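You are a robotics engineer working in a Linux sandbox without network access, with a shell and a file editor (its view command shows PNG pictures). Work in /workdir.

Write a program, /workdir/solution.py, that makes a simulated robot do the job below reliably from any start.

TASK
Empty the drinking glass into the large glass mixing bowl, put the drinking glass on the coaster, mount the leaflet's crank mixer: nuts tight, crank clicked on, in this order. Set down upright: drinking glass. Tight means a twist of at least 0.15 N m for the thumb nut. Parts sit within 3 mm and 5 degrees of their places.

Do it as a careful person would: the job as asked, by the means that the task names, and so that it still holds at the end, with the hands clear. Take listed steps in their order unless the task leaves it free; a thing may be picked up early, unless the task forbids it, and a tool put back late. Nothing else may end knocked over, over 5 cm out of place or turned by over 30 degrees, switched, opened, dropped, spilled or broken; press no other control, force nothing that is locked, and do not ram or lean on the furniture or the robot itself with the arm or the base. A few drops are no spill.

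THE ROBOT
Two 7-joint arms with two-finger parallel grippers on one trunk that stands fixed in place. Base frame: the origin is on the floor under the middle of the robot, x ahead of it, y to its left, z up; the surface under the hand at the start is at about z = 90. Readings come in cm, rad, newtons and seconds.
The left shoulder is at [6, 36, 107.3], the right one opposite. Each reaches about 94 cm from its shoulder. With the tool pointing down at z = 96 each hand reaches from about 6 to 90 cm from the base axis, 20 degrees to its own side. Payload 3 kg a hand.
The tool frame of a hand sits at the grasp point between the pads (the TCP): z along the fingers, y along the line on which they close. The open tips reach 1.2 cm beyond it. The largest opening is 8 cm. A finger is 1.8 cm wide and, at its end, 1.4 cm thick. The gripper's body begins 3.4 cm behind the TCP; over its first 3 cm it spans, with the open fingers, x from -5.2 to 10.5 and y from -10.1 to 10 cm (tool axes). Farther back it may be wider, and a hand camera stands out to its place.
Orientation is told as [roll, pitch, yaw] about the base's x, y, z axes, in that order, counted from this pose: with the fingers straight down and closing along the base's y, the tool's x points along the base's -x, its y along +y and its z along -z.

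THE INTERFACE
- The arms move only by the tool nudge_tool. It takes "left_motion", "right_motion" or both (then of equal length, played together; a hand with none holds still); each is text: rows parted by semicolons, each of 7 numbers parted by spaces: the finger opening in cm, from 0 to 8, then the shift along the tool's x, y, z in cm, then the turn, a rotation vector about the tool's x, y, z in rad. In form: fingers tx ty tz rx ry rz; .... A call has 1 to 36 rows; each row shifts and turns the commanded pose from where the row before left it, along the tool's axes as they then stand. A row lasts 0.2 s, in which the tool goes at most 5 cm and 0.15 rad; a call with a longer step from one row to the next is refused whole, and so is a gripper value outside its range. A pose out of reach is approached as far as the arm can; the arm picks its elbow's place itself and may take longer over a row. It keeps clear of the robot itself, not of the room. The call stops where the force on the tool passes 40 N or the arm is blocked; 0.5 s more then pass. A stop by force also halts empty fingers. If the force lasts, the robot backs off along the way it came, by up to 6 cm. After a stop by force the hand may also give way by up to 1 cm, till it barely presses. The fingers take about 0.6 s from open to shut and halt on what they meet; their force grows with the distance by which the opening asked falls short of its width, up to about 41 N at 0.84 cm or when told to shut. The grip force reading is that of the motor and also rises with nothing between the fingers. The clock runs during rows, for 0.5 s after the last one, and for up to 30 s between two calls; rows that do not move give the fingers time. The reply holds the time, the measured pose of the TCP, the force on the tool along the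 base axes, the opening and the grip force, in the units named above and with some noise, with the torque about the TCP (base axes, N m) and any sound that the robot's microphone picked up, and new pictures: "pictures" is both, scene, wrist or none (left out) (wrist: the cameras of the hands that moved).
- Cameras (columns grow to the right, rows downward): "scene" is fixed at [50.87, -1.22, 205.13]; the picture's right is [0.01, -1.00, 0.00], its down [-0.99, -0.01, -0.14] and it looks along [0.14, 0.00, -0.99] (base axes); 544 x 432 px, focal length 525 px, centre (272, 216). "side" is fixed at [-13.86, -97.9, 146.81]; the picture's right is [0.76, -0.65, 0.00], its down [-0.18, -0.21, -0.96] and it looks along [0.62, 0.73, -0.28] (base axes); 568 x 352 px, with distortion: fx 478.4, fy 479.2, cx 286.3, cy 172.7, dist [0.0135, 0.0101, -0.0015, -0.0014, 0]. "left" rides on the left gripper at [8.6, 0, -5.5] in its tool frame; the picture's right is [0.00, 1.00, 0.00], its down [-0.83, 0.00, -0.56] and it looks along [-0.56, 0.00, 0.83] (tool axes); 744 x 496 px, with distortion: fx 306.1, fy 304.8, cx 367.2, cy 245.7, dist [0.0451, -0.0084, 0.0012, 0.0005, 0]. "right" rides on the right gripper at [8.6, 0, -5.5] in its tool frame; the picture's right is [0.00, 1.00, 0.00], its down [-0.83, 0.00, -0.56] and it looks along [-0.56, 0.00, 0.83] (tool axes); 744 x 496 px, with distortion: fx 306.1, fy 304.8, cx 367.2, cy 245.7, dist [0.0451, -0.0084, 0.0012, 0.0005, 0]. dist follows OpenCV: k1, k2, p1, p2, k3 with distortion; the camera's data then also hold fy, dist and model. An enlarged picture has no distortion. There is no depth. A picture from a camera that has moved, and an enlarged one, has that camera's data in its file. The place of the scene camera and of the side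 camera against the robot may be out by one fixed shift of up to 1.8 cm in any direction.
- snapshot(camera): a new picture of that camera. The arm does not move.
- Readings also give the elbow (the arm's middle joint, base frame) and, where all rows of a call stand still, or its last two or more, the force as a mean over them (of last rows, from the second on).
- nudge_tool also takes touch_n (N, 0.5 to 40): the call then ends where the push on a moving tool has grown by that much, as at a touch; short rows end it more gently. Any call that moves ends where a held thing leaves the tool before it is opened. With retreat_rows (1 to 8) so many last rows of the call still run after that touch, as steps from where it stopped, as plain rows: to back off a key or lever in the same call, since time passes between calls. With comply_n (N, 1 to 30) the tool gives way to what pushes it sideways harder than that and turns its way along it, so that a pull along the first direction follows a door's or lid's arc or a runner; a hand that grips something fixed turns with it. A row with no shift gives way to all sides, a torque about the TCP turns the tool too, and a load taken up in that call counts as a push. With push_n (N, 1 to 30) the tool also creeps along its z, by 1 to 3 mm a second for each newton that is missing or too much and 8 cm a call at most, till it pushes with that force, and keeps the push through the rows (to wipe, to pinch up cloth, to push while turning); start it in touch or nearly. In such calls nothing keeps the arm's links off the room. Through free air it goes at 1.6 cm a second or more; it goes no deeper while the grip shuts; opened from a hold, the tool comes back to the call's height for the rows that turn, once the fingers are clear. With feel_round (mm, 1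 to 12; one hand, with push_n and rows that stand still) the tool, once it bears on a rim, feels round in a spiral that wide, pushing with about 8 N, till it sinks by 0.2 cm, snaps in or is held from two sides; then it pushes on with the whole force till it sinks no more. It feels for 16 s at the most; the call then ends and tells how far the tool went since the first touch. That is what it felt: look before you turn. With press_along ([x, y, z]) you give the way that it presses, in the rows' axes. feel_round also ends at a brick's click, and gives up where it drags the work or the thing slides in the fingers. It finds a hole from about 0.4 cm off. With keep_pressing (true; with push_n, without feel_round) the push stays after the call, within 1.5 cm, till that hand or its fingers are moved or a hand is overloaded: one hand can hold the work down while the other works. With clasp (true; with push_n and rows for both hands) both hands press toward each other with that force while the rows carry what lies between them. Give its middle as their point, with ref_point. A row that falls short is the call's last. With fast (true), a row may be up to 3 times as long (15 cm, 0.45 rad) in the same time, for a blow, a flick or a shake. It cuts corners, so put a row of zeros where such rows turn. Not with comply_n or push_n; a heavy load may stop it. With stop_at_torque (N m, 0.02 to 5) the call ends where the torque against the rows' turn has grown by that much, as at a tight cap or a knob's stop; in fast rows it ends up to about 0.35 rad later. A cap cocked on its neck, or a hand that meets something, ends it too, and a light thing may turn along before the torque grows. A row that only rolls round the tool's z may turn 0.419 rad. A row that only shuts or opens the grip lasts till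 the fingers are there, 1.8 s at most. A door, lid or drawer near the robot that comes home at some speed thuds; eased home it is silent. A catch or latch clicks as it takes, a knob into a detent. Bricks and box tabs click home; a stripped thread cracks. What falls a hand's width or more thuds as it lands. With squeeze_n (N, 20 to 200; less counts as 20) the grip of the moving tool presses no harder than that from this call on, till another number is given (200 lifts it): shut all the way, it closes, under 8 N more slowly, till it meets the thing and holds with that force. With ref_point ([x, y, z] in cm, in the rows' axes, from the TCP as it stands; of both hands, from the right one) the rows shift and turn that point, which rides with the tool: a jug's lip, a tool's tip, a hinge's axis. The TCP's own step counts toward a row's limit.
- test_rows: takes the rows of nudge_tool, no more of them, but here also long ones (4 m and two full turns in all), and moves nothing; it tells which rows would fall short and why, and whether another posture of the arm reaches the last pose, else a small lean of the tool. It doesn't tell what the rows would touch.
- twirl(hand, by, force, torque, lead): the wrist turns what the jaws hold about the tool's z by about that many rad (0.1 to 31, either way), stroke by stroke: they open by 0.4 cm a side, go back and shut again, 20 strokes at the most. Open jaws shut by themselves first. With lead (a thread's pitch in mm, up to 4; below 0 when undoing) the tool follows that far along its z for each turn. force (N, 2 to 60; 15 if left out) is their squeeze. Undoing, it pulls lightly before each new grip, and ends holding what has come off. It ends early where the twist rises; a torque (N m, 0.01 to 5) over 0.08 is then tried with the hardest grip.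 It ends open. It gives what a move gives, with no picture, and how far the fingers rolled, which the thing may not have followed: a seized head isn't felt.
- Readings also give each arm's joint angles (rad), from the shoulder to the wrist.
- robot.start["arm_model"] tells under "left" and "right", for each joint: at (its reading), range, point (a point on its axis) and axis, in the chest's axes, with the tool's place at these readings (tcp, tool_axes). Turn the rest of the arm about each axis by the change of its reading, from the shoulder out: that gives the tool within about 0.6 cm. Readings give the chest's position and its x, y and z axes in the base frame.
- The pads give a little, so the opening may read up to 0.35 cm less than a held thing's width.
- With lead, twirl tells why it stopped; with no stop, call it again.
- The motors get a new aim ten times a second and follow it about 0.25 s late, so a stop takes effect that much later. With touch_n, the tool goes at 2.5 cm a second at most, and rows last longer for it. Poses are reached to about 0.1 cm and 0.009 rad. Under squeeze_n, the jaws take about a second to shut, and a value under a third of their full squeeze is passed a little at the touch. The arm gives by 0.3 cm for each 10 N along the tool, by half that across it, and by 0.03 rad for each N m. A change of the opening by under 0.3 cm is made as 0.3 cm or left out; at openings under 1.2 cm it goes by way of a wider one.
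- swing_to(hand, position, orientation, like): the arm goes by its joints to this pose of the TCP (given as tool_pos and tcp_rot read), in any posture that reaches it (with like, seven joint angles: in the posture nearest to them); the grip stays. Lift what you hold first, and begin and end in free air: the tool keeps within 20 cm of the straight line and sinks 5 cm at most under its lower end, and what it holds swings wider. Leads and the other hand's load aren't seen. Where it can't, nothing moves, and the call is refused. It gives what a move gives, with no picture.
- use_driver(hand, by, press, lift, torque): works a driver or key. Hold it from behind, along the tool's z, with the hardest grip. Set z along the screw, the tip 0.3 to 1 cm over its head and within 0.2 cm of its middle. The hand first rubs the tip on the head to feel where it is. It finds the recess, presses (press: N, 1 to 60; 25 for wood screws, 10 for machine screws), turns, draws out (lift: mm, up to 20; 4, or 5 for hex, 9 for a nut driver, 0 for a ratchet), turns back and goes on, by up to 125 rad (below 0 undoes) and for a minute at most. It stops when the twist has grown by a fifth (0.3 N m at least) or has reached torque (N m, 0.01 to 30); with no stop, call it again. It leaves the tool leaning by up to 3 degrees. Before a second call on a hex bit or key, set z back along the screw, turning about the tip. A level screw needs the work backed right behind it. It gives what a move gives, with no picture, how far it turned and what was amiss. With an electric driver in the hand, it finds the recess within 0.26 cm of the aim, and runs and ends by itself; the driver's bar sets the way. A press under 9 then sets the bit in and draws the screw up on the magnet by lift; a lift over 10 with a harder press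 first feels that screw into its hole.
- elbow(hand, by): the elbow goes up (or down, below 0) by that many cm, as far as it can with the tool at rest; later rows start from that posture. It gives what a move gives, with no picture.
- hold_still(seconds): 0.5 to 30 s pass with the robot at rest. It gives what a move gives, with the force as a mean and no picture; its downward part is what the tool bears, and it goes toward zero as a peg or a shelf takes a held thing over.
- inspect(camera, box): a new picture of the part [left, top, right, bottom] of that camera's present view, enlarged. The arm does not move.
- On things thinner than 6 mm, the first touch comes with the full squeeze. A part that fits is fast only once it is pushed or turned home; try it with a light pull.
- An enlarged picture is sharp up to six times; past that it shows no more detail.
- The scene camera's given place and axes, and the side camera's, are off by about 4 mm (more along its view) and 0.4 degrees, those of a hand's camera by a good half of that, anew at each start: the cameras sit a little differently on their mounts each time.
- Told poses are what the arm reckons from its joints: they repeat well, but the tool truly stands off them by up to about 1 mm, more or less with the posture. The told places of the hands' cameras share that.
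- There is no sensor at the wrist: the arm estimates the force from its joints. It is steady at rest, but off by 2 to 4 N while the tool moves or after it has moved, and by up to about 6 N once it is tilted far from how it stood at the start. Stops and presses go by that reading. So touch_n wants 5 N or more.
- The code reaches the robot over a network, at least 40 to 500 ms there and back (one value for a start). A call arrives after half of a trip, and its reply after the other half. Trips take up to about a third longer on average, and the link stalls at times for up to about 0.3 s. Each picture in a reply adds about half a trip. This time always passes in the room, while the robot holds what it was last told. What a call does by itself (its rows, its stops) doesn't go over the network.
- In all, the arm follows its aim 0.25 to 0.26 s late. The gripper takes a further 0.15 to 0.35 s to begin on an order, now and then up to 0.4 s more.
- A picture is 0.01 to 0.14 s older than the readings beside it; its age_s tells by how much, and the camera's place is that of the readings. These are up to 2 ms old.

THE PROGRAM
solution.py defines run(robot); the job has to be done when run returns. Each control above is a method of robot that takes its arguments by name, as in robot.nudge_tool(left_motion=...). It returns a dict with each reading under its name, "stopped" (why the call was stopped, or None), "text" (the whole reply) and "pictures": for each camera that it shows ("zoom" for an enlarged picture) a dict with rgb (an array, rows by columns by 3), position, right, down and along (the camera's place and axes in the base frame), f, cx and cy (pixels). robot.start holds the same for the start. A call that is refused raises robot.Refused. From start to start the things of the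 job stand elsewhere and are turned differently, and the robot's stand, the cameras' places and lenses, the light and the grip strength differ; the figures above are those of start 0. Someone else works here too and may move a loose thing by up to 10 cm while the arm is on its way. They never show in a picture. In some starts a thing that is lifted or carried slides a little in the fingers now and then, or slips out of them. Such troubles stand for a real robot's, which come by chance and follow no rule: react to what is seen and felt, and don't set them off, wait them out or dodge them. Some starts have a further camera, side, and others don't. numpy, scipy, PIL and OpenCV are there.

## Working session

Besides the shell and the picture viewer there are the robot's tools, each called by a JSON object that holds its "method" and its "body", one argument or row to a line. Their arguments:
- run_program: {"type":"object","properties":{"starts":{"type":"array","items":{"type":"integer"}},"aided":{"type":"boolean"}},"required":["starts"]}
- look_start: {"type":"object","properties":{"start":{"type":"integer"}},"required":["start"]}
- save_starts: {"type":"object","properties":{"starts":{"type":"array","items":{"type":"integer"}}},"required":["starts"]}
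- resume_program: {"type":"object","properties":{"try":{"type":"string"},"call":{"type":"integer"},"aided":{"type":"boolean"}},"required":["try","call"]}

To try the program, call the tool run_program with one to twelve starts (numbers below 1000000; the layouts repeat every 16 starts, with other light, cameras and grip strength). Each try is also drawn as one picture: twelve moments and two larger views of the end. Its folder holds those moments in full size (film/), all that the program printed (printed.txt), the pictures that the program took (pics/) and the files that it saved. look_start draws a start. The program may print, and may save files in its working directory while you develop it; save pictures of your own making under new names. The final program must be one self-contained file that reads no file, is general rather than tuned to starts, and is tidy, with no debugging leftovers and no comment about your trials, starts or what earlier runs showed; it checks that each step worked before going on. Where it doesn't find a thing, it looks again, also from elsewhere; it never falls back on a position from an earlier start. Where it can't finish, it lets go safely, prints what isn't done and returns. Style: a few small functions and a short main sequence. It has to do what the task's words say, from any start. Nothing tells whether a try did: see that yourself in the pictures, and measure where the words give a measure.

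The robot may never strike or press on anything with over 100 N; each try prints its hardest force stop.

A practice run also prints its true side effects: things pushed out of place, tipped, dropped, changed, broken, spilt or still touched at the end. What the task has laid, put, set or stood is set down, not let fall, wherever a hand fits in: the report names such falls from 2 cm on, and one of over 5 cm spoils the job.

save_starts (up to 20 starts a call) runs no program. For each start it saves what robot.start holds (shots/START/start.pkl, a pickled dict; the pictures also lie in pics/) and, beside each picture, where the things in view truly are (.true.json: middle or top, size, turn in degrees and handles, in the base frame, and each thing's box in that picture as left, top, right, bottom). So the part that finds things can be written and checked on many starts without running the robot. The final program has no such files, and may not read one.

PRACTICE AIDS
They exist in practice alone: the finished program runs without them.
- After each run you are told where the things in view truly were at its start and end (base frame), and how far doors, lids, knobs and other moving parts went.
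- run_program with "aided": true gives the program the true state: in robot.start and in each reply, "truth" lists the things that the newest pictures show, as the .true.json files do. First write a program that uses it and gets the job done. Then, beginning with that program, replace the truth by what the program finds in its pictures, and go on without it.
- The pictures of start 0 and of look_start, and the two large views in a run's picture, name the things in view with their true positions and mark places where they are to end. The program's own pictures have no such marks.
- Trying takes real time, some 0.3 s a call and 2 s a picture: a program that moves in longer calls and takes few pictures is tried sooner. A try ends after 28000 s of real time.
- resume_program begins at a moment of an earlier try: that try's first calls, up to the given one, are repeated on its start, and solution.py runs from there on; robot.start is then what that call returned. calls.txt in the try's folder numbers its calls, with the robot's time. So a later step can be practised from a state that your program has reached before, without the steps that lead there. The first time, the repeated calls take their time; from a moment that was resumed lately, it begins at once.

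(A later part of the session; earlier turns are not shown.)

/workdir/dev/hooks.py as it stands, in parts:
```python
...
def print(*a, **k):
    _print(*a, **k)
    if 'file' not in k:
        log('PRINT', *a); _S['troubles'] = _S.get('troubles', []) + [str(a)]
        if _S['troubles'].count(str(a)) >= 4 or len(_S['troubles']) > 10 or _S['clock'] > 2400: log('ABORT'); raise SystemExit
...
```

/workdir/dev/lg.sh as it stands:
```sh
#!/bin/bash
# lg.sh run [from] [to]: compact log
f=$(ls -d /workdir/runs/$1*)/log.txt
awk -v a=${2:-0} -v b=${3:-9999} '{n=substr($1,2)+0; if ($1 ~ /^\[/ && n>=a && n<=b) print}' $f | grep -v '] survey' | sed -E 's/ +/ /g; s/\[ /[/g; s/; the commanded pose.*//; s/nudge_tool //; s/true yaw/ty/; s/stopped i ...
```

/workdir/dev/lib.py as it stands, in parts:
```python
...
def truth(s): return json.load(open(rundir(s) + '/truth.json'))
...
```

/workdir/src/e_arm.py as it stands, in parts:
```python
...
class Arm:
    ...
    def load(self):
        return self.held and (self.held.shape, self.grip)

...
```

```bash
cd /workdir && cat src/h_main.py && cat dev/hooks.py dev/t13.py
```

```text
# ---------------------------------------------------------------- the job

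def slide_bowl(cell, moves):
    """Drags the bowl by its rim, by the first of the moves for which there is room."""
    cell.overview()
    bowl = cell.all('bowl')[0]
    room = cell.room(*cell.stack(bowl))
    for move in moves:
        swept = apply(bowl.pose, bowl.shape.cloud) + np.linspace(move / 5, move, 5)[:, None]
        if room.tree.query(swept)[0].min() > 1.2 and swept[..., 0].min() > 29:
            choices = [(arm, grasp) for arm, grasp in open_grasps(cell.arms, bowl, MOUNT, cell.failed)
                       if room.hand_gap(shift(*move) @ bowl.pose @ grasp.pose, grasp.opening) > 0.5]
            ahead = unit(move) @ bowl.pose[:3, :3]
            arm = cell.reach_for(bowl, sorted(choices, key=lambda choice: -round(ahead @ place(choice[1].pose))))
            arm.set_fingers(0)
            moved = arm.drag(move, 22)
            cell.slid += moved
            cell.relocate(bowl, shift(*moved) @ bowl.pose)
            return cell.let_go()
    raise Trouble('there is no room to slide the bowl')


def fetch(cell, parts, suits=None):
    """Takes one of the parts and returns the arm. The bowl is slid away from a beater that lies too close under it."""
    if found := cell.plan(parts, suits):
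        return cell.take(*found)
    apart = (cell.all('bowl')[0].at - parts[0].middle) * [1, 1, 0]
    if parts[0].kind == 'beater' and norm(apart) < 22:
        moves = [apply(spin, length * X) for length in (9, 5) for spin in all_ways(shift(), 24)]
        slide_bowl(cell, sorted([move for move in moves if move @ unit(apart) > 3], key=lambda move: -move @ apart))
    raise Trouble(f'no hand can get at the {parts[0].kind}')


def slide_back(cell):
    if norm(cell.slid) > 2.5:
        slide_bowl(cell, [-share * cell.slid for share in (1, 0.85, 0.7)])
    if norm(cell.slid) > 4:
        raise Trouble('the bowl is not back in its place')


def pour(cell):
    bowl, glasses = cell.all('bowl')[0], cell.all('glass')
    arm = cell.holder() or fetch(cell, glasses, lambda arm, grip, _: plan_pour(cell.room(*glasses), arm, grip, bowl))
    cell.make_way(arm)
    if not (plan := plan_pour(cell.room(), arm, arm.grip, bowl)):
        raise Trouble('there is no room to pour')
    arm.go(*plan[0], step=2.5)
    cell.measure(bowl, [cell.look(arm)])
    arm.go(*plan[1], step=1, angle=0.036)
    cell.robot.hold_still(seconds=3)
    arm.go(*plan[1][::-1])


def mount(cell, kind, count=1):
    """Goes on till so many parts of a kind are seated."""
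    if kind == 'bridge':
        cell.overview()
    for _ in range(9):
        for part in cell.others():
            if part.kind == kind != 'crank' and not part.base:
                cell.note_seat(part)
        if sum(bool(part.base) for part in cell.all(kind)) >= count:
            return
        cell.put(cell.holder() or fetch(cell, cell.all(kind, loose=True)))
    raise Trouble(f'the {kind} does not stay in its place')


def from_above(arms, part):
    return [(arm, grasp) for arm, grasp in open_grasps(arms, part, MOUNT, []) if grasp.pose[2, 2] < -0.999]


def stroke(arm, sink, step, torque):
    """Grips the nut with the wrist wound back and turns it on. Tells whether the twist rose to torque."""
    arm.roll(arm.spare_roll()[0])
    arm.set_fingers(0)
    if abs(arm.width - arm.grasp.width) > 0.5:
        raise Trouble('the fingers have no good hold on the nut')
    stopped = arm.roll(min(12 * step, arm.spare_roll()[1]), step, sink, stop_at_torque=torque)['stopped']
    arm.set_fingers(arm.grasp.opening)
    return 'torque' in (stopped or '')


def run_down(arm, nut, gearbox):
    """Turns the nut till it is tight, follows it down and leaves the wrist as it was. Tells whether it got tight."""
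    wound = arm.spare_roll()[0]
    try:
        for _ in range(14):
            sink = np.clip(apply(inv(gearbox.pose), nut.at)[2] - 0.4, 0, 0.076)
            nut.pose = shift(z=-sink) @ nut.pose
            if stroke(arm, sink, 0.4, 0.27) and stroke(arm, 0, 0.1, 0.3):
                return True
    finally:
        arm.set_fingers(arm.grasp.opening)
        arm.roll(arm.spare_roll()[0] - wound)


def screw(cell):
    """One hand steadies the far end of the bridge while the other turns a nut till it is felt and seen to be tight."""
    gearbox, nut = cell.all('gearbox')[0], next(nut for nut in cell.all('nut') if nut.base and not nut.tight)
    end = np.sign(apply(inv(gearbox.pose), nut.at)[0])
    helper, arm = sorted(cell.arms, key=lambda arm: arm.sign * (nut.at - gearbox.at)[1])
    cell.reach_for(gearbox, product([helper], grasps(CARRY, (-7.5 * end, 0, -0.3), 4.8, [90 - 90 * end], (-25, -20, -32))))
    cell.close(helper, gearbox)
    for highest in (0.52, 0.55, 0.6, 0.7):
        cell.reach_for(nut, from_above([arm], nut))
        firm = run_down(arm, nut, gearbox)
        views = [cell.look(arm)]
        cell.release(arm, nut)
        views.append(cell.look(arm))
        seen = [part.refit(views, [0.3, 0.3, 0.4, 0.003, 0.003, 0.05], cell.screens(part))[0] for part in (gearbox, nut)]
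        height = place(seen[1] - seen[0])[2]
        cell.measure(gearbox, views)
        nut.pose, nut.tight = gearbox.pose @ shift(STUD * end, 0, np.clip(height, 0.4, 1)), firm and height < highest
        if nut.tight:
            return cell.release(helper, gearbox)
    raise Trouble('the nut does not get tight')


def centre(cell, kind):
    """Moves the mixer back to the middle of the bowl by one of its parts, should it have shifted."""
    bowl, gearbox, handle = [cell.all(name)[0] for name in ('bowl', 'gearbox', kind)]
    for tolerance in (0.12, 0.14, 0.17, 0.2, 0.23):
        cell.measure(gearbox, [cell.overview()])
        askew = (heading(gearbox.pose[:3, 0]) % pi - pi / 2) * (handle is gearbox)
        change = shift(*bowl.at[:2]) @ turn(Z, -askew) @ shift(*-gearbox.at[:2])
        if norm((bowl.at - gearbox.at)[:2]) < tolerance and abs(askew) < 0.04:
            return
        arm = cell.reach_for(handle, from_above(cell.arms, handle))
        cell.close(arm, handle)
        arm.feel(change @ arm.pose, step=0.1)
        cell.relocate(gearbox, change @ gearbox.pose)
        cell.release(arm, handle)
    raise Trouble('the mixer does not stay in the middle of the bowl')


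STEPS = [('empty the glass into the bowl', pour), ('put the glass on the coaster', mount, 'glass'),
         ('set the bridge on the bowl', mount, 'bridge'), ('hang the first beater', mount, 'beater'),
         ('hang the second beater', mount, 'beater', 2), ('leave the bowl in its place', slide_back),
         ('put the gearbox on', mount, 'gearbox'), ('put the first nut on', mount, 'nut'), ('tighten it', screw),
         ('put the second nut on', mount, 'nut', 2), ('tighten it', screw),
         ('set the mixer straight', centre, 'gearbox'), ('click the crank on', mount, 'crank'),
         ('leave the mixer in the middle of the bowl', centre, 'crank')]


def attempt(cell, step, *details):
    """Does a step and tells whether it worked. After a mishap it looks everything over and tries anew."""
    for tries in range(10):
        try:
            if tries:
                cell.let_go()
            if tries or not cell.things:
                cell.survey()
            step(cell, *details)
            return True
        except (Trouble, cell.robot.Refused) as trouble:
            print(trouble)
    return False


def withdraw(cell):
    cell.let_go()
    if arm := cell.holder():
        cell.set_down(arm)
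    cell.make_way()


def run(robot):
    cell = Cell(robot)
    for done, (_, *step) in enumerate(STEPS):
        if not attempt(cell, *step):
            print('Not done:', '; '.join(name for name, *_ in STEPS[done:]))
            break
    attempt(cell, withdraw)


# ================================================================ development hooks
import base64, pickle, time, traceback
np.set_printoptions(precision=2, suppress=True, linewidth=200)
_log = open('log.txt', 'w')
_S = dict(calls=0, truth=[], clock=0, pic=0, t0=time.time())
def log(*a):
    print(f"[{_S['calls']}]", *a, file=_log, flush=True)
class Proxy:
    def __init__(s, r): s.r, s.start, s.Refused = r, r.start, r.Refused
    def __getattr__(s, name):
        def call(**k):
            rep = getattr(s.r, name)(**k); _S['calls'] += 1
            if isinstance(rep, dict):
                if name == 'snapshot': _S['truth'] = rep.get('truth') or []; _S['pic'] = _S['calls']
                _S['clock'] = rep.get('clock', _S['clock'])
                extra = [l.replace('the force on the tool changed by as much as was asked', 'TOUCH')[:100] for l in rep.get('text', '').split('\n') if l.startswith(('stopped', 'heard', 'fingers rolled')) or 'short' in l]
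                if name == 'test_rows':
                    if extra: log('    test', rep['text'][:150])
                    return rep
                if name == 'swing_to': log('    swing', k['hand'])
                if 'stop_at_torque' in k: extra.append(rep[('left' if 'left_motion' in k else 'right') + '_moment'])
                side = k.get('hand') or ('left' if 'left_motion' in k else 'right')
                if name == 'twirl' or extra or 'push_n' in k or (_VERBOSE and name == 'nudge_tool'):
                    log('   ', name, side, {a: b for a, b in k.items() if a in ('touch_n', 'push_n')}, rep.get(side + '_tool_pos'), 'F', rep.get(side + '_ft_force'), 'op', rep.get(side + '_opening'), extra)
            return rep
        return call
_NAMES = {'bowl': ['large glass mixing bowl'], 'bridge': ['mixer bridge'], 'glass': ['drinking glass'], 'nut': ['thumb nut']}
_MID = {'glass': (0, 0, 5.4), 'bowl': (0, 0, 5.15), 'coaster': (0, 0, .3), 'bridge': (0, 0, .3), 'beater': (0, 0, -3.8), 'gearbox': (0, 0, 2.35), 'nut': (0, 0, .8), 'crank': (2.85, 0, 2.3)}
def _err(th):
    if th.kind not in _MID: return ''
    c = apply(th.pose, _MID[th.kind])
    T = [t for t in _S['truth'] if t['name'] in _NAMES.get(th.kind, [th.kind]) and 'centre' in t]
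    tilt = np.degrees(np.arccos(min(1, th.pose[2, 2])))
    txt = f"at {c} yaw {np.degrees(heading(th.pose[:3, 0])):.1f} tilt {tilt:.1f}"
    if T:
        t = min(T, key=lambda t: norm(c - t['centre'])); txt += f" ERR {c - t['centre']} true yaw {t.get('yaw')} tilt {t.get('tilt')}"
    return txt
def _overlay(view, th, tag):
    im = (np.exp(view.image) - 16).clip(0, 255).astype(np.uint8)[:, :, ::-1].copy()
    m = match_edges(th.shape, th.pose, view, .06)
    for u, r in zip(view.project(m[:, :3]), m):
        ok = r[7] * np.exp(-.5 * (r[6] / .08) ** 2) > .4
        cv2.circle(im, tuple((u * 16).astype(int)), 18, (0, 255, 0) if ok else (255, 0, 255), -1, cv2.LINE_AA, 4)
    cv2.putText(im, f"{_S['pic']} {tag} {th.kind}", (8, 24), 0, .8, (0, 255, 255), 2)
    cv2.imwrite(f"ov_{_S['pic']:03d}_{tag}_{th.kind.replace(' ', '')}.jpg", im)
_refit = Thing.refit
def _refit2(s, views, *a, **k):
    r = _refit(s, views, *a, **k); _S['refits'] = _S.get('refits', [])[-3:] + [r[0]]; _S['scores'] = _S.get('scores', []) + [round(float(r[1]), 2)]; _S['views'] = views; _S['tried'] = Thing(s.kind, r[0]); return r
Thing.refit = _refit2
def _wrap(cls, name, before=None, after=None):
    f = getattr(cls, name)
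    def g(s, *a, **k):
        if before: before(s, *a)
        try: r = f(s, *a, **k)
        except Trouble as e:
            if not getattr(e, 'seen', 0):
                e.seen = 1; log('TROUBLE in', name, e, _S.get('scores'))
                if name in ('look', 'measure'): _overlay(_S['views'][-1], _S['tried'], 'fail')
            raise
        if after: after(s, r, *a)
        return r
    setattr(cls, name, g)
def _clear(*a): _S['scores'] = []
_stroke = stroke
def stroke(arm, *a):
    r = _stroke(arm, *a); log('   stroke', a, r, 'q7 %.2f' % arm.joints[6]); return r
_screw = screw
def screw(cell):
    try: _screw(cell)
    finally: log('  nuts', [(round(n.at[2] - cell.all('gearbox')[0].at[2], 2), n.tight) for n in cell.all('nut')], [t['centre'] for t in _S['truth'] if 'nut' in t['name']])
def _probe(arm, tag, n):
    wound = arm.spare_roll()[0]; arm.roll(wound + 0.5); m = lambda: arm.reply[arm.side + '_moment'][2]
    arm.send(np.zeros((3, 6))); out = [m()]; arm.set_fingers(0); arm.send(np.zeros((3, 6))); out.append(m()); q = arm.joints[6]
    for _ in range(n):
        arm.send([(0, 0, 0, 0, 0, 0.03)] + [(0,) * 6] * 2); out.append((round(abs(arm.joints[6] - q), 3).item(), m()))
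        if abs(m() - out[1]) > 0.9: break
    f = arm.reply[arm.side + '_finger_force']; arm.set_fingers(arm.grasp.opening); arm.send(np.zeros((3, 6))); log('   PROBE', tag, arm.side, 'grip', f, out, m())
    arm.roll(arm.spare_roll()[0] - wound)
_run_down = run_down
def run_down(arm, nut, gearbox):
    first = _S['downs'] = _S.get('downs', 0) + 1
    if first == 1 and _PROBE: _probe(arm, 'loose', 6)
    r = _run_down(arm, nut, gearbox); log('   ran down', r)
    if first == 1 and _PROBE: _probe(arm, 'tight', 14)
    return r
_PROBE = True
_centre = centre
def centre(cell, kind):
    try: _centre(cell, kind)
    finally:
        T = {t['name']: np.array(t['centre']) for t in _S['truth'] if 'centre' in t}
        log('  centred', kind, 'est', (cell.all('gearbox')[0].at - cell.all('bowl')[0].at)[:2], 'true', [(T[n] - T['large glass mixing bowl'])[:2] for n in ('gearbox', 'mixer bridge') if n in T and 'large glass mixing bowl' in T])
STEPS[:] = [(s[0], centre, *s[2:]) if s[1] is _centre else s for s in STEPS]
STEPS[:] = [(s[0], screw) if s[1] is _screw else s for s in STEPS]
def _after_look(c, r, arm):
    if arm.held:
        log('  held', arm.held.kind, _S['scores'][:3], max(_S['scores']), 'slid %.2f' % arm.held.distance(arm.pose @ _S['grip']), 'w', arm.width, _err(arm.held)); _overlay(_S['views'][-1], arm.held, 'held')
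def _before_look(c, arm): _clear(); _S['grip'] = arm.grip
_wrap(Cell, 'look', _before_look, _after_look)
_wrap(Cell, 'measure', _clear, lambda c, r, th, views, *a: (log('  meas', th.kind, _S['scores'], f'n{len(views)} moved {r:.2f}', _err(th)), _overlay(views[-1], th, 'meas')))
_wrap(Cell, 'survey', None, lambda c, r, *a: log('survey', ' '.join(f'{t.kind}:{t.score:.2f}@{t.at[:2].round(0)}' for t in c.things)))
def _tdesc(T): return f"{place(T)} lean {np.degrees(np.arccos(-T[2,2])):.0f} yaw {np.degrees(heading(-T[:3,0])):.0f}"
_wrap(Cell, 'approach', lambda c, room, part, p: log('approach', part.kind, p.arm.side, 'w', p.grasp.width, 'use', p.grasp.use, _tdesc(p.entry[-1]), p.push), lambda c, r, room, part, p: log('  at', _tdesc(p.arm.pose), 'q', p.arm.joints))
_wrap(Cell, 'close', None, lambda c, r, arm, part: log('  closed', arm.width, arm.reply[arm.side + '_finger_force']))
_wrap(Cell, 'take')
_wrap(Cell, 'lower', lambda c, arm, seat, pose, *a: log('lower', arm.held.kind, 'on', 'table' if seat.base is c.table else seat.base.kind, _tdesc(seat.base.pose @ pose @ inv(arm.grip))),
      lambda c, r, arm, seat, pose, *a: log('  lowered', r, 'off', arm.held.at - place(seat.base.pose @ pose), 'dist %.2f' % arm.held.distance(seat.base.pose @ pose), 'q', arm.joints))
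_wrap(Cell, 'put', None, lambda c, r, *a: log('put done'))
_wrap(Arm, 'drag', None, lambda a, r, m, *_: log('  dragged', m, r, 'w', a.width, a.reply[a.side + '_ft_force']))
def _dump(cell, k):
    ix = lambda t: cell.things.index(t) if t in cell.things else None
    st = dict(step=k, calls=_S['calls'], things=[{**t.__dict__, 'shape': None, 'base': ix(t.base)} for t in cell.things],
              cell={a: None if a == 'planned' else b for a, b in cell.__dict__.items() if a not in ('robot', 'arms', 'things', 'table')},
              arms=[{**a.__dict__, 'robot': None, 'reply': None, 'held': ix(a.held), 'grasp': a.grasp and tuple(a.grasp)} for a in cell.arms])
    pickle.dump(st, open(f'state_{k:02d}.pkl', 'wb'))
def _restore(robot, st):
    cell = Cell.__new__(Cell); cell.__dict__.update(st['cell']); cell.robot = robot; cell.table = Thing('coaster', shift(z=TABLE))
    cell.things = [Thing(d['kind'], d['pose']) for d in st['things']]
    for t, d in zip(cell.things, st['things']): t.__dict__.update({**d, 'shape': t.shape, 'base': None if d['base'] is None else cell.things[d['base']]})
    cell.arms = []
    for d in st['arms']:
        a = Arm.__new__(Arm); a.__dict__.update(d); a.robot = robot; a.held = None if d['held'] is None else cell.things[d['held']]; a.grasp = d['grasp'] and Grasp(*d['grasp']); cell.arms.append(a)
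    _S['calls'] = st['calls']
    return cell
_attempt = attempt
_wrap(Cell, 'let_go', lambda c: log('LETGO'))
_wrap(Cell, 'set_down', lambda *a: log('SETDOWN'))
_wrap(Cell, 'plan', lambda *a: _S.update(tp=time.process_time()), lambda *a: log('planned in %.0f s' % (time.process_time() - _S['tp'])))
_wrap(Arm, 'go')
_print = print
def print(*a, **k):
    _print(*a, **k)
    if 'file' not in k:
        log('PRINT', *a); _S['troubles'] = _S.get('troubles', []) + [str(a)]
        if _S['troubles'].count(str(a)) >= 4 or len(_S['troubles']) > 10 or _S['clock'] > 2400: log('ABORT'); raise SystemExit
def attempt(cell, step, *details):
    k = _S['step'] = _S.get('step', -1) + 1
    try: _dump(cell, k)
    except Exception as e: log('no dump', e)
    log('==== step', k, step.__name__, *details, 'clock', _S['clock'], 'real %.0f' % (time.time() - _S['t0']))
    if k >= _LAST: raise SystemExit
    return _attempt(cell, step, *details)
_run = run
def run(robot):
    robot = Proxy(robot)
    try:
        if _RESUME:
            st = pickle.loads(base64.b64decode(_RESUME)); cell = _restore(robot, st); _S['step'] = st['step'] - 1
            del STEPS[:st['step']]; Cell.__new__ = lambda *a: cell; Cell.__init__ = lambda *a: None
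            _run(robot)
        else: _run(robot)
    except SystemExit: pass
    except Exception: log(traceback.format_exc()); _print(traceback.format_exc()[-150:])
    log('end clock', _S['clock'], 'real %.0f' % (time.time() - _S['t0']))
from t10 import *
c = restore('024_start28', 1); arm = c.holder(); part = arm.held
for name, calls in (('024_start28', (44, 47, 55, 58)), ('024_start32', (44, 47, 55, 57))):
    c = restore(name, 1); arm = c.holder(); part = arm.held; R = Run(name)
    r0 = next(r for r in R.rec if r['call'] == 42); arm.grip = inv(R.view(42).tool) @ r0['est']; g0 = arm.grip
    for call in calls:
        p = load_pic(R.shots[call]); arm.pose = tool_of(p); arm.snapshot = lambda: p; t0 = time.time(); arm.width = 7.9
        part.pose = arm.pose @ arm.grip; c.look(arm)
        r = [r for r in R.rec if r['call'] == call and r['how'] == 'held']
        ch = arm.grip @ inv(g0)
        print(call, 'err', r and apply(part.pose, MID['glass']) - apply(r[0]['true'], MID['glass']), 'turn', np.degrees(rotvec(ch)).round(1), 'TCP in glass', place(inv(arm.grip)).round(2), '%.2f' % part.refit([arm.view(p, arm.pose, False)], SLIDES[0][1], c.screens(), shift(*place(arm.pose)))[1], '%.1fs' % (time.time() - t0))
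```

```bash
cd /workdir && cat src/d_find.py && cat dev/rep.py dev/t10.py dev/mont.py dev/lib.py
```

```text
# ---------------------------------------------------------------- finding things

CELL = 0.3
GRID = np.stack(np.meshgrid(np.arange(26, 116, CELL), np.arange(-72, 72, CELL), indexing='ij'), -1)


def stands_out(colours, size, how):
    return cv2.morphologyEx(colours.mean(2), how, np.ones((int(size / CELL) | 1,) * 2))


CUES = {
    'dark': lambda c: stands_out(c, 6, cv2.MORPH_BLACKHAT) * 2.5 - 0.8,
    'line': lambda c: stands_out(c, 1.2, cv2.MORPH_BLACKHAT) * 5 - 0.2,
    'faint line': lambda c: stands_out(c, 1.2, cv2.MORPH_BLACKHAT) * 16 - 0.5,
    'busy': lambda c: stands_out(c, 1.6, cv2.MORPH_GRADIENT) * 12 - 1.6,
    'white': lambda c: c.mean(2) * 1.5 + 0.3,
    'red': lambda c: (c @ [1, -1, 0] - abs(c @ [0, 1, -1])) * 2.5,
    'tan': lambda c: c @ [2.5, 0, -2.5],
    'green': lambda c: np.where(abs(c @ [1, 0, -1]) < 0.3, c @ [-8, 16, -8] + 0.2, 0),
}


def overhead(views, z, cue):
    """A map of how strongly the views show a cue at height z."""
    points = np.dstack([GRID, np.full(GRID.shape[:2], z)])
    coarse = points[2::4, 2::4]
    total, count = 0, 0.5
    for view in views:
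        seen = view.sees(coarse.reshape(-1, 3)).reshape(coarse.shape[:2]) & (norm(coarse - view.eye, axis=2) < 62)
        seen = cv2.resize(seen.astype(np.float32), GRID.shape[1::-1]) > 0.99
        colours = view.sample(view.project(points), 1)
        total = total + seen * CUES[cue](colours - np.median(colours[seen][::7], axis=0)).clip(0, 1)
        count = count + seen
    return (total / count).astype(np.float32)


def peaks(chart, size, count, least=0.1):
    """Poses on the table where a map looks like a ring or disc (outer, inner radius) or a bar ([length, width])."""
    bar = isinstance(size, list)
    span = np.arange(-(reach := int((norm(size) / 2 if bar else size[0]) / CELL) + 6), reach + 1) * CELL
    x, y = np.meshgrid(span, span, indexing='ij')
    yaws = np.linspace(0, pi, int(size[0] * max(1, 2 / size[1])), endpoint=False) if bar else [0.0]
    scores = []
    for yaw in yaws:
        if bar:
            out = np.maximum(abs(x * cos(yaw) + y * sin(yaw)) - size[0] / 2, abs(y * cos(yaw) - x * sin(yaw)) - size[1] / 2)
        else:
            out = np.maximum(np.hypot(x, y) - size[0], size[1] - np.hypot(x, y))
        inside, around = (out <= 0) & (out > -2.5), (out > 0.3) & (out < 1.5)
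        scores.append(cv2.filter2D(chart, -1, (inside / inside.sum() - around / around.sum()).astype(np.float32)))
    best, found = np.max(scores, 0), []
    while len(found) < count and best.max() > least:
        at = np.unravel_index(best.argmax(), best.shape)
        found.append(shift(*GRID[at], TABLE) @ turn(Z, yaws[int(np.argmax([score[at] for score in scores]))]))
        best[norm(GRID - GRID[at], axis=2) < max(2, 0.3 * size[0])] = 0
    return found


ROUND = ('beater', 'nut', 'glass', 'bowl', 'side bowl', 'coaster')
TUMBLING = ('beater', 'crank')
MATS = {'mixer board': 0.8, 'crank board': 0.8, 'coaster': 0.6}


def all_ways(pose, count):
    return [turn(Z, angle) @ pose for angle in np.arange(count) * 2 * pi / count]


def resting(kind, pose):
    """The pose, moved so that such a thing stands with its middle on the origin."""
    points = apply(pose, SHAPES[kind].corners)
    return shift(*-(points.min(0) + points.max(0))[:2] / 2, -points[:, 2].min()) @ pose


def stands_level(kind, pose):
    return kind not in TUMBLING and pose[2, 2] > 0.994


def doubt_of(kind, pose):
    """How far a thing may be off a known pose, along and about the base's axes."""
    return [0.6, 0.6, 0.08, 0.004, 0.004, 0.1] if stands_level(kind, pose) else [0.6, 0.6, 0.2, 0.09, 0.09, 0.1]


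FALLEN_NUT = [pose for tilt, count in ((0.78, 8), (pi / 2, 8), (pi, 1)) for pose in all_ways(resting('nut', turn(Y, tilt)), count)]


class Thing:
    """base: the thing on which it has been seated, if any."""

    def __init__(self, kind, pose, score=1.0):
        self.kind, self.shape, self.pose, self.score = kind, SHAPES[kind], pose, score
        self.base, self.tight = None, False

    def settle(self, things):
        """Lets the thing rest on the table or a mat, and gives a lying beater a level y axis."""
        if self.kind != 'beater' and self.pose[2, 2] > 0.994:
            self.pose = shift(*self.at) @ turn(Z, heading(self.pose[:3, 0]))
        points = apply(self.pose, self.shape.corners)
        heights = points[:, 2] - TABLE
        for mat in [thing for thing in things if thing.kind in MATS and self.kind not in MATS]:
            heights -= MATS[mat.kind] * (abs(apply(inv(mat.pose), points)[:, :2]) < mat.shape.corners.max(0)[:2]).all(1)
        if abs(heights.min()) < 0.7 and not self.hangs:
            self.pose = shift(z=-heights.min()) @ self.pose
        if self.kind == 'beater' and not self.hangs:
            self.pose = self.pose @ turn(Z, heading(-self.pose[2]))

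    def refit(self, views, doubt, screens, axes=None, guess=None):
        """The pose near the known one that suits the views, and its support. A round thing keeps its spin."""
        guess = self.pose if guess is None else guess
        pose, score = fit(self.shape, guess, views, doubt, axes=axes, screens=screens)
        return pose @ turn(Z, rotvec(inv(pose) @ guess)[2] * (self.kind in ROUND)), score

    def search(self, views, screens):
        """The best of the fits from the known pose and, if that has little support, from poses round it."""
        finds = [self.refit(views, doubt_of(self.kind, self.pose), screens)]
        if finds[0][1] < 0.62:
            guesses = [shift(*apply(spin, 0.5 * X)) @ self.pose for spin in all_ways(shift(), 6)]
            if self.kind in TUMBLING:
                guesses += [about(self.at, turn(Z, angle)) @ self.pose for angle in (0.2, -0.2)]
            if self.kind == 'nut' and not self.base:
                foot = shift(*self.middle[:2], apply(self.pose, self.shape.corners)[:, 2].min())
                guesses += [foot @ rest for rest in (shift(), *FALLEN_NUT)]
            finds += [self.refit(views, doubt_of(self.kind, guess), screens, guess=guess) for guess in guesses]
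        return max(finds, key=lambda find: find[1] + 0.03 * (find is finds[0]))

    def distance(self, pose):
        """How far the thing is from a pose, at its farthest corner."""
        return norm(apply(self.pose, self.shape.corners) - apply(pose, self.shape.corners), axis=1).max()

    @property
    def hangs(self):
        return self.kind == 'beater' and self.pose[2, 2] > 0.7

    @property
    def at(self):
        return place(self.pose)

    @property
    def middle(self):
        return apply(self.pose, self.shape.cloud.mean(0))


# For each kind: the cue that shows it, at what height and size, the number of places to try,
# the poses that it may have there, and how far it may then be off in height and in tilt.
LOOKS = {
    'bowl': [('line', 10.2, (11.4, 10.8), 2, [shift()], 0.15, 0.003)],
    'side bowl': [('line', 8.9, (10, 9.4), 4, [shift()], 0.15, 0.003)],
    'leaflet': [('faint line', 0, [42, 1], 8, [turn(Z, -pi / 2) @ shift(9.65, y) for y in range(-13, 14)], 0.1, 0.003)],
    'mixer board': [('green', 0.8, [34, 23], 3, all_ways(shift(), 2), 0.1, 0.003)],
    'crank board': [('green', 0.8, [15, 13], 4, all_ways(shift(), 4), 0.1, 0.003)],
    'bridge': [('white', 3, [21.6, 4.8], 5, [shift(x, 0, 2.8) for x in range(-5, 6)], 0.5, 0.03)],
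    'gearbox': [('red', 1.3, [19.2, 4], 3, [shift(z=0.6)], 0.5, 0.03)],
    'glass': [('line', 10.8, (4.25, 3.7), 4, [shift(z=0.2)], 0.3, 0.003)],
    'coaster': [('tan', 0.6, (4.8, 0), 4, [shift()], 0.1, 0.003)],
    'beater': [('dark', 1.9, (1.5, 0), 14, all_ways(shift(z=2.3) @ turn(Y, 1.5) @ shift(z=0.55), 16), 0.5, 0.1),
               ('dark', 11.2, (1.9, 0), 8, [shift(z=11.2), shift(z=10.4)], 0.5, 0.2)],
    'crank': [('dark', 1.9, (1.5, 0), 14, all_ways(shift(-5.6, 0, 0.7), 18)
               + all_ways(shift(z=1.9) @ turn(X, 1.43) @ shift(-5.6, 0, -3), 18)
               + all_ways(shift(z=1.9) @ turn(X, -1.43) @ shift(-5.6, 0, -3), 18), 0.4, 0.08)],
    'nut': [('dark', 1.9, (1.5, 0), 14, [shift(z=0.6)], 0.5, 0.02)],
    'fallen nut': [('dark', 1.9, (1.5, 0), 14, [shift(z=0.6) @ pose for pose in FALLEN_NUT], 0.5, 0.1)],
}


OPAQUE = ('leaflet', 'mixer board', 'bridge', 'gearbox')


def screens_of(things):
    return [(thing.shape, thing.pose) for thing in things if thing.kind in OPAQUE]


def best_views(views, point, count, screens):
    clear = [view for view in views if view.sees(point + np.eye(3) + 0.3 * Z, screens).all()]
    return sorted(clear, key=lambda view: norm(view.eye - point))[:count]


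def candidates(kind, looks, views, known, spots):
    """Fits of a kind at the places where its cue shows. spots keeps the places found for each cue."""
    shape, screens, rough = SHAPES[kind], screens_of(known), []
    for cue, z, size, count, poses, rise, tilt in looks:
        if (key := (cue, z, str(size))) not in spots:
            spots[key] = peaks(overhead(views, TABLE + z, cue), size, count, 0.2 if cue == 'dark' else 0.02)
        for spot in spots[key]:
            near = best_views(views, place(spot) + z * Z, 5, screens if cue == 'dark' else ())
            if len(near) < 2:
                continue
            guesses = likeliest(shape, [spot @ pose for pose in poses], near[:2])
            doubt = [1.5, 1.5, rise, tilt, tilt, 0.2]
            rough += [(*fit(shape, guess, near[:3], doubt, (0.7, 0.35), screens=screens), near, doubt)
                      for guess in guesses[:3]]
    rough = [trial for trial in sorted(rough, key=lambda trial: -trial[1])
             if np.mean([view.sees(apply(trial[0], shape.edges[::5, :3]), screens) for view in trial[2]]) > 0.25]
    return [Thing(kind, *fit(shape, pose, near, doubt, (0.3, 0.2, 0.12), screens=screens))
            for pose, _, near, doubt in rough[:12 if kind == 'beater' else 6]]


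# What is sought, in this order; the kinds of which there are two; the support that a find needs.
SOUGHT = [['bowl', 'side bowl'], ['leaflet'], ['mixer board'], ['crank board'], ['bridge'], ['gearbox'], ['coaster'],
          ['glass'], ['crank', 'nut', 'beater'], ['fallen nut']]
TWINS = ('side bowl', 'nut', 'beater')
NEEDED = {'bowl': 0.25, 'side bowl': 0.22, 'leaflet': 0.3, 'mixer board': 0.35, 'crank board': 0.4, 'bridge': 0.45,
          'gearbox': 0.38, 'coaster': 0.35, 'glass': 0.3, 'crank': 0.4, 'nut': 0.36, 'beater': 0.25}


def overlap(one, other):
    points = apply(inv(other.pose) @ one.pose, one.shape.edges[::3, :3])
    if one.kind == other.kind or 'bowl' in one.kind and 'bowl' in other.kind:
        return norm(one.middle - other.middle) < (2 if one.kind in ('nut', 'beater') else 10)
    return other.kind not in MATS and other.shape.distance(points, 0) < -0.4


def find_things(views, known):
    """The known things and all others that the views show."""
    def lacking(kind):
        return sum(thing.kind == kind for thing in things) < 1 + (kind in TWINS)
    things, spots = list(known), {}
    for group in SOUGHT:
        finds = [thing for name in group if lacking(kind := name.removeprefix('fallen '))
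                 for thing in candidates(kind, LOOKS[name], views, things, spots)]
        for thing in sorted(finds, key=lambda find: -find.score):
            if lacking(thing.kind) and thing.score > NEEDED[thing.kind] and not any(overlap(thing, other) for other in things):
                thing.settle(things)
                things.append(thing)
    return things


def find_clutter(views, things):
    """Points on all else that lies on the table, taken to be round in section, and places where the table is bare."""
    busy = np.minimum(overhead(views, TABLE + 1, 'busy'), overhead(views, TABLE + 3, 'busy')) > 0.35
    clouds = [apply(thing.pose, thing.shape.cloud) for thing in things]
    for thing, cloud in zip(things, clouds):
        blur = 2 if thing.kind in MATS else np.clip(0.6 * (cloud[:, 2].max() - TABLE), 2.5, 6)
        busy[busy] = cKDTree(cloud[:, :2]).query(GRID[busy], distance_upper_bound=blur)[0] > blur
    busy = cv2.morphologyEx(busy.astype(np.uint8), cv2.MORPH_CLOSE, np.ones((13, 13)))
    depths = CELL * cv2.distanceTransform(busy, cv2.DIST_L2, 3).clip(0, 3.3 / CELL)
    radii = cv2.dilate(depths, np.ones((19, 19)))
    spots = np.dstack([GRID, radii + np.sqrt(depths * (2 * radii - depths))])[::3, ::3][(busy * radii)[::3, ::3] > 0.75]
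    places = np.array(list(product(range(35, 56, 4), range(-32, 33, 4))))
    space = cKDTree(np.vstack([spots, *clouds])[:, :2]).query(places)[0]
    return np.vstack([spots * [1, 1, share] + TABLE * Z for share in (0.33, 0.67, 1)]), places[space > min(9, space.max() - 1)]
"""Replay harness: views and logged estimates of earlier runs."""
from lib import *
import re
MID = {'glass': (0, 0, 5.4), 'bowl': (0, 0, 5.15), 'coaster': (0, 0, .3), 'bridge': (0, 0, .3), 'beater': (0, 0, -3.8), 'gearbox': (0, 0, 2.35), 'nut': (0, 0, .8), 'crank': (2.85, 0, 2.3)}
def vec(s): return np.array([float(v) for v in s.split()])
class Run:
    def __init__(s, name):
        s.dir = glob.glob(f'/workdir/runs/{name}')[0]; s.shots = shots(name); s.rec = []
        s.C = {a['side']: a['correction'] for a in pickle.load(open(s.dir + '/state_01.pkl', 'rb'))['arms']}
        for l in open(s.dir + '/log.txt'):
            m = re.match(r'\[(\d+)\]\s+(held|meas) (\w+) (.*) at \[(.*?)\] yaw (\S+) tilt (\S+) ERR \[(.*?)\] true yaw (\S+)', l)
            if m:
                at, err, yaw, ty = vec(m[5]), vec(m[8]), float(m[6]), float(m[9])
                n = re.search(r' n(\d) ', m[4]); w = re.search(r' w (\S+)', m[4])
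                P = shift(*at) @ turn(Z, radians(yaw)) @ shift(*-np.array(MID[m[3]]))
                T = shift(*at - err) @ turn(Z, radians(yaw + (ty - yaw + 90) % 180 - 90)) @ shift(*-np.array(MID[m[3]]))
                s.rec.append(dict(call=int(m[1]), how=m[2], kind=m[3], est=P, true=T, err=err, n=int(n[1]) if n else 1, w=float(w[1]) if w else None))
    def view(s, call, w=4.0, load=True):
        f = s.shots[call]; p = load_pic(f); T = tool_of(p); side = 'left' if 'left' in os.path.basename(f) else 'right'
        held = [r for r in s.rec if r['call'] == call and r['how'] == 'held']
        sc = [(fingers(round(held[0]['w'] if held else w, 1)), T)] + [(SHAPES[r['kind']], r['est']) for r in held if load and r['kind'] != 'beater']
        v = View(p, T @ s.C[side] @ inv(T), sc); v.tool = T; return v
    def views(s, r, w=4.0):
        calls = sorted(c for c in s.shots if c <= r['call'])[-r['n']:]
        return [s.view(c, w, r['how'] != 'held') for c in calls]
load_pic = load
from rep import *
from pl1 import Fake
def restore(name, k, n=0):
    st = pickle.load(open(f'/workdir/runs/{name}/state_{k:02d}.pkl', 'rb')); robot = Fake(n)
    cell = Cell.__new__(Cell); cell.__dict__.update(st['cell']); cell.robot = robot; cell.table = Thing('coaster', shift(z=TABLE))
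    cell.things = [Thing(d['kind'], d['pose']) for d in st['things']]
    for t, d in zip(cell.things, st['things']): t.__dict__.update({**d, 'shape': t.shape, 'base': None if d['base'] is None else cell.things[d['base']]})
    cell.arms = []
    for d in st['arms']:
        a = Arm.__new__(Arm); a.__dict__.update(d); a.robot = robot; a.held = None if d['held'] is None else cell.things[d['held']]; a.grasp = d['grasp'] and Grasp(*d['grasp']); cell.arms.append(a)
        if not a.held:
            a.joints = np.array(HOME, float) * ([1] * 7 if a.sign > 0 else [-1, 1, -1, 1, -1, 1, -1]); a.pose = a.forward(a.joints)[0]
            for P in between(a.pose, a.park, 5, .2): a.joints = a.solve(P, a.joints)
            a.pose = a.park
    return cell
if __name__ == '__main__':
    c = restore('022_start26', 12); part, plan = c.plan(c.all('crank')); arm = plan.arm
    print(arm.side, place(plan.entry[-1]), plan.grasp.width, describe(part.pose))
    R = Run('022_start26'); T = R.view(722).tool
    pose = part.pose; pose = about(apply(pose, MID['crank']), turn(Z, radians(-1)) @ turn(pose[:3, 0], radians(1.7) * np.sign(-pose[2, 1]))) @ pose
    pose = shift(*np.array([62.75, -18.09, 110.07]) - apply(pose, MID['crank'])) @ pose; print(describe(pose))
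    room = c.room(part)
    for name, grip in (('plan', inv(plan.grasp.pose)), ('real', inv(T) @ pose)):
        part.pose = T @ grip
        for seats, _ in c.stops(part)[1:]:
            tl = [s.base.pose @ p @ inv(grip) for s in seats for p in s.poses]
            print(name, 'fingers', np.round([room.gap(fingers(3.35), t) for t in tl][:3], 2), 'palm', np.round([room.gap(PALM, t) for t in tl][:3], 2))
import sys
sys.path.insert(0, '/workdir/dev')
from lib import *
# mont.py cols scale run/n[mhfr][:c] ... : overlays (or raw pictures) of these calls
cols, k = int(sys.argv[1]), float(sys.argv[2]); ims = []
for a in sys.argv[3:]:
    if '/' in a: run, a = a.split('/'); d = glob.glob(f'/workdir/runs/{run}')[0]
    a, *crop = a.split(':')
    if a[-1] == 'r': fs = [shots(run)[int(a[:-1])]]
    else: fs = sorted(glob.glob(f'{d}/ov_{int(a.rstrip("mhf")):03d}_{a[-1] if a[-1] in "mhf" else ""}*.jpg'))
    im = cv2.imread(fs[0])
    if crop: im = cv2.resize(im[200:448, 186:558], None, fx=2, fy=2, interpolation=cv2.INTER_CUBIC)
    cv2.putText(im, run[-2:] + '/' + a, (8, 480), 0, .8, (0, 255, 255), 2)
    ims.append(cv2.resize(im, (int(744 * k), int(496 * k)), interpolation=cv2.INTER_AREA))
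while len(ims) % cols: ims.append(ims[0] * 0)
cv2.imwrite('/workdir/pics/m.png', np.vstack([np.hstack(ims[i:i + cols]) for i in range(0, len(ims), cols)]))
import glob, json, os, sys, time, pickle
SRC = ''.join(open(f).read() for f in sorted(glob.glob('/workdir/src/[a-z]_*.py')))
exec(compile(SRC, 'solution', 'exec'))
np.set_printoptions(precision=3, suppress=True, linewidth=200)
def load(path):
    path = path.replace('.png', '').replace('.json', '')
    p = json.load(open(path + '.json'))
    p = {k: (np.array(v, float) if isinstance(v, list) else v) for k, v in p.items()}
    p['rgb'] = cv2.imread(path + '.png')[:, :, ::-1].copy()
    return p
def save(name, *ims, cols=None):
    cols = cols or len(ims)
    ims = [np.dstack([i] * 3) if i.ndim == 2 else i for i in ims]
    rows = [ims[i:i + cols] for i in range(0, len(ims), cols)]
    out = []
    for r in rows:
        h = max(i.shape[0] for i in r)
        out.append(np.hstack([np.pad(i, ((0, h - i.shape[0]), (0, 0), (0, 0))) for i in r]))
    w = max(i.shape[1] for i in out)
    cv2.imwrite('/workdir/pics/' + name + '.png', np.vstack([np.pad(i, ((0, 0), (0, w - i.shape[1]), (0, 0))) for i in out])[:, :, ::-1].astype(np.uint8))
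def rundir(s): return glob.glob(f'/workdir/runs/00[56]_start{s}')[0]
def truth(s): return json.load(open(rundir(s) + '/truth.json'))
def rgb_of(view): return (np.exp(view.image) - 16).clip(0, 255).astype(np.uint8)
def overlay(view, items, k=1, im=None, spread=0.06, crop=None, hidden=False):
    if im is None: im = cv2.resize(rgb_of(view), None, fx=k, fy=k, interpolation=cv2.INTER_CUBIC)
    allp = []
    for shape, pose in items:
        m = match_edges(shape, pose, view, spread)
        if hidden:
            for u in (view.project(apply(pose, shape.cloud)) + .5) * k - .5: cv2.circle(im, tuple((u * 16).astype(int)), 10, (0, 200, 255), -1, cv2.LINE_AA, 4)
        if not len(m): continue
        uv = (view.project(m[:, :3]) + .5) * k - .5; allp.append(uv)
        for u, r in zip(uv, m):
            ok = r[7] * np.exp(-.5 * (r[6] / max(spread, .08)) ** 2) > .4
            cv2.circle(im, tuple((u * 16).astype(int)), 14, (0, 255, 0) if ok else (255, 0, 255), -1, cv2.LINE_AA, 4)
    if crop and allp:
        u = np.vstack(allp); a = np.maximum(u.min(0) - crop, 0).astype(int); b = (u.max(0) + crop).astype(int)
        im = im[a[1]:b[1], a[0]:b[0]]
    return im
def fitto(im, w, h):
    k = min(w / im.shape[1], h / im.shape[0]); im = cv2.resize(im, None, fx=k, fy=k, interpolation=cv2.INTER_AREA)[:h, :w]
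    return np.pad(im, ((0, h - im.shape[0]), (0, w - im.shape[1]), (0, 0)))
def mount_of(pic, tool):
    return inv(tool) @ View(pic).camera
def describe(T):
    return f"{place(T).round(2)} yaw {np.degrees(heading(T[:3,0])):.1f} z {T[:3,2].round(3)}"
CAM = np.eye(4); CAM[:3] = np.transpose([[0, 1, 0], unit(np.array([-0.827, 0, -0.562])), unit(np.array([-0.562, 0, 0.827])), [8.555, 0, -5.405]])
def tool_of(pic): return View(pic).camera @ inv(CAM)
def calib(pics, B=np.eye(4)):
    V = [View(p, B @ inv(tool_of(p))) for p in pics]
    A, sc = max([fit(OPEN_PADS, shift(*V[0].camera[:3, 2] * d), V, [.5] * 3 + [.003] * 3, (.5, .25, .12, .06, .03), shift(*V[0].eye)) for d in (0, -.5, .5, -1, 1)], key=lambda f: f[1])
    return inv(A) @ B, sc
def view_of(pic, C, g=8):
    T = tool_of(pic); return View(pic, T @ C @ inv(T), [(fingers(g), T)])
_cache = {}
def dataset(s):
    """survey views and zoom views of a layout"""
    if s in _cache: return _cache[s]
    fs = sorted(glob.glob(rundir(s) + '/pics/*.png'))[5:]
    sv, zv = [], []
    B = {k[1]: about(place(M), turn(x[3:6])) for k, (M, x) in pickle.load(open('/workdir/dev/cal1.pkl', 'rb')).items() if k[0] == s and os.environ.get('ROT')}
    C = {side: calib([load(f) for f in fs if side in os.path.basename(f)], B.get(side, np.eye(4)))[0] for side in ('left', 'right')}
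    for f in fs:
        b = os.path.basename(f)
        if 'left' in b: side = 'left'
        if 'right' in b: side = 'right'
        (zv if 'zoom' in b else sv).append(view_of(load(f), C[side]))
    _cache.clear(); _cache[s] = sv, zv
    return sv, zv
def shots(run):
    """call number -> picture file"""
    d = glob.glob(f'/workdir/runs/{run}*')[0]
    calls = [int(l.split()[0]) for l in open(d + '/calls.txt') if l.split()[-1] in ('snapshot', 'inspect')]
    fs = [f for f in sorted(glob.glob(d + '/pics/*.png'), key=lambda f: int(os.path.basename(f).split('_')[0])) if not os.path.basename(f).startswith('000')]
    return dict(zip(calls[::-1], fs[::-1]))
```

```bash
cd /workdir && W=220 dev/lg.sh 024_start32 0 70 | tail -45
```

```text
[0] ==== step 0 pour clock 0 real 0
[32] planned in 0 s
[32] approach glass right w 7.8 use 2 [75.52 -22.14 98. ] lean 0 yaw 45 None
[35] meas glass [0.5, 0.5, 0.5, 0.5, 0.49, 0.49, 0.5] n1 moved 0.16 at [75.39 -22.04 95.4 ] yaw -0.0 tilt 0.0 ERR [-0.01 0.06 0. ] ty -91.0 tilt 0
[39] meas glass [0.53, 0.53, 0.53, 0.53, 0.53, 0.53, 0.53] n2 moved 0.01 at [75.39 -22.05 95.4 ] yaw -0.0 tilt 0.0 ERR [-0.01 0.05 0. ] ty -91.0 tilt 0
[40] at [75.33 -22.1 98.02] lean 0 yaw 45 q [0.36 0.58 -0.21 1.48 0.13 1.09 -0.66]
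[42] meas glass [0.63] n1 moved 0.08 at [75.34 -22.03 95.4 ] yaw -0.0 tilt 0.0 ERR [-0.06 0.07 -0. ] ty -91.0 tilt 0
[42] closed 7.75 44.7
[44] held glass [0.59, 0.6, 0.6] 0.6 slid 0.01 w 7.75 at [75.28 -21.96 108.57] yaw -0.0 tilt 0.0 ERR [-0.02 0.04 -0.03] ty -91.0 tilt 0
[47] held glass [0.31, 0.33, 0.35] 0.35 slid 0.04 w 7.75 at [71.03 -9.89 108.11] yaw 114.1 tilt 0.4 ERR [-0.07 -0.09 0.01] ty 23.0 tilt 0
[47] meas bowl [0.29] n1 moved 0.00 at [74.97 -5.01 95.15] yaw -0.1 tilt 0.0 ERR [-0.03 -0.01 -0.05] ty -90.0 tilt 0
[51] ==== step 1 mount glass clock 116.6 real 396
[53] lower glass on coaster [82.63 -35.56 98.62] lean 0 yaw 119
[55] TROUBLE in look the glass has slipped in the hand [0.0, 0.0, 0.0, 0.14, 0.07, 0.04, 0.0, 0.03, 0.04, 0.05, 0.0, 0.0, 0.15, 0.0, 0.0, 0.0, 0.01, 0.0, 0.01, 0.01, 0.03, 0.07, 0.02, 0.06, 0.2, 0.05, 0.27, 0.06, 0.09, 0
[55] PRINT the glass has slipped in the hand
[55] LETGO
[57] TROUBLE in look the glass has slipped in the hand [0.0, 0.0, 0.0, 0.13, 0.07, 0.04, 0.0, 0.04, 0.04, 0.05, 0.0, 0.0, 0.14, 0.0, 0.0, 0.0, 0.01, 0.01, 0.01, 0.01, 0.02, 0.07, 0.02, 0.07, 0.2, 0.04, 0.27, 0.07, 0.07, 
[57] SETDOWN
[58] right {} [82.35, -35.55, 111.18] F [-1.2, 0.6, -2.1] op 7.95 ['right OOR: row 3 (row 3: the arm is stretched; short']
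[60] right [43.0, -20.15, 97.15] F [0.1, 0.7, -2.1] op 7.95 ["r 36: TOUCH
```

```bash
cd /workdir && export OMP_NUM_THREADS=1 && python dev/mont.py 2 0.8 024_start32/44r 47r 55r 57r && python - <<'E'
import json
t=json.load(open('/workdir/runs/024_start32/truth.json'))
print(t.keys() if isinstance(t,dict) else len(t))
E
grep -n "^5[0-9] \|^4[6-9] " runs/024_start32/calls.txt | cut -c1-200
```

```text
46:46 91.2 s nudge_tool
47:47 91.5 s snapshot
48:48 101.8 s nudge_tool
49:49 106.4 s nudge_tool
50:50 110.2 s hold_still
51:51 116.6 s nudge_tool
52:52 117.0 s test_rows
53:53 119.9 s nudge_tool
54:54 120.9 s nudge_tool
55:55 121.2 s snapshot
56:56 124.8 s hold_still
57:57 125.1 s snapshot
58:58 128.6 s nudge_tool
59:59 132.2 s nudge_toolTraceback (most recent call last):
  File "<stdin>", line 2, in <module>
FileNotFoundError: [Errno 2] No such file or directory: '/workdir/runs/024_start32/truth.json'
```

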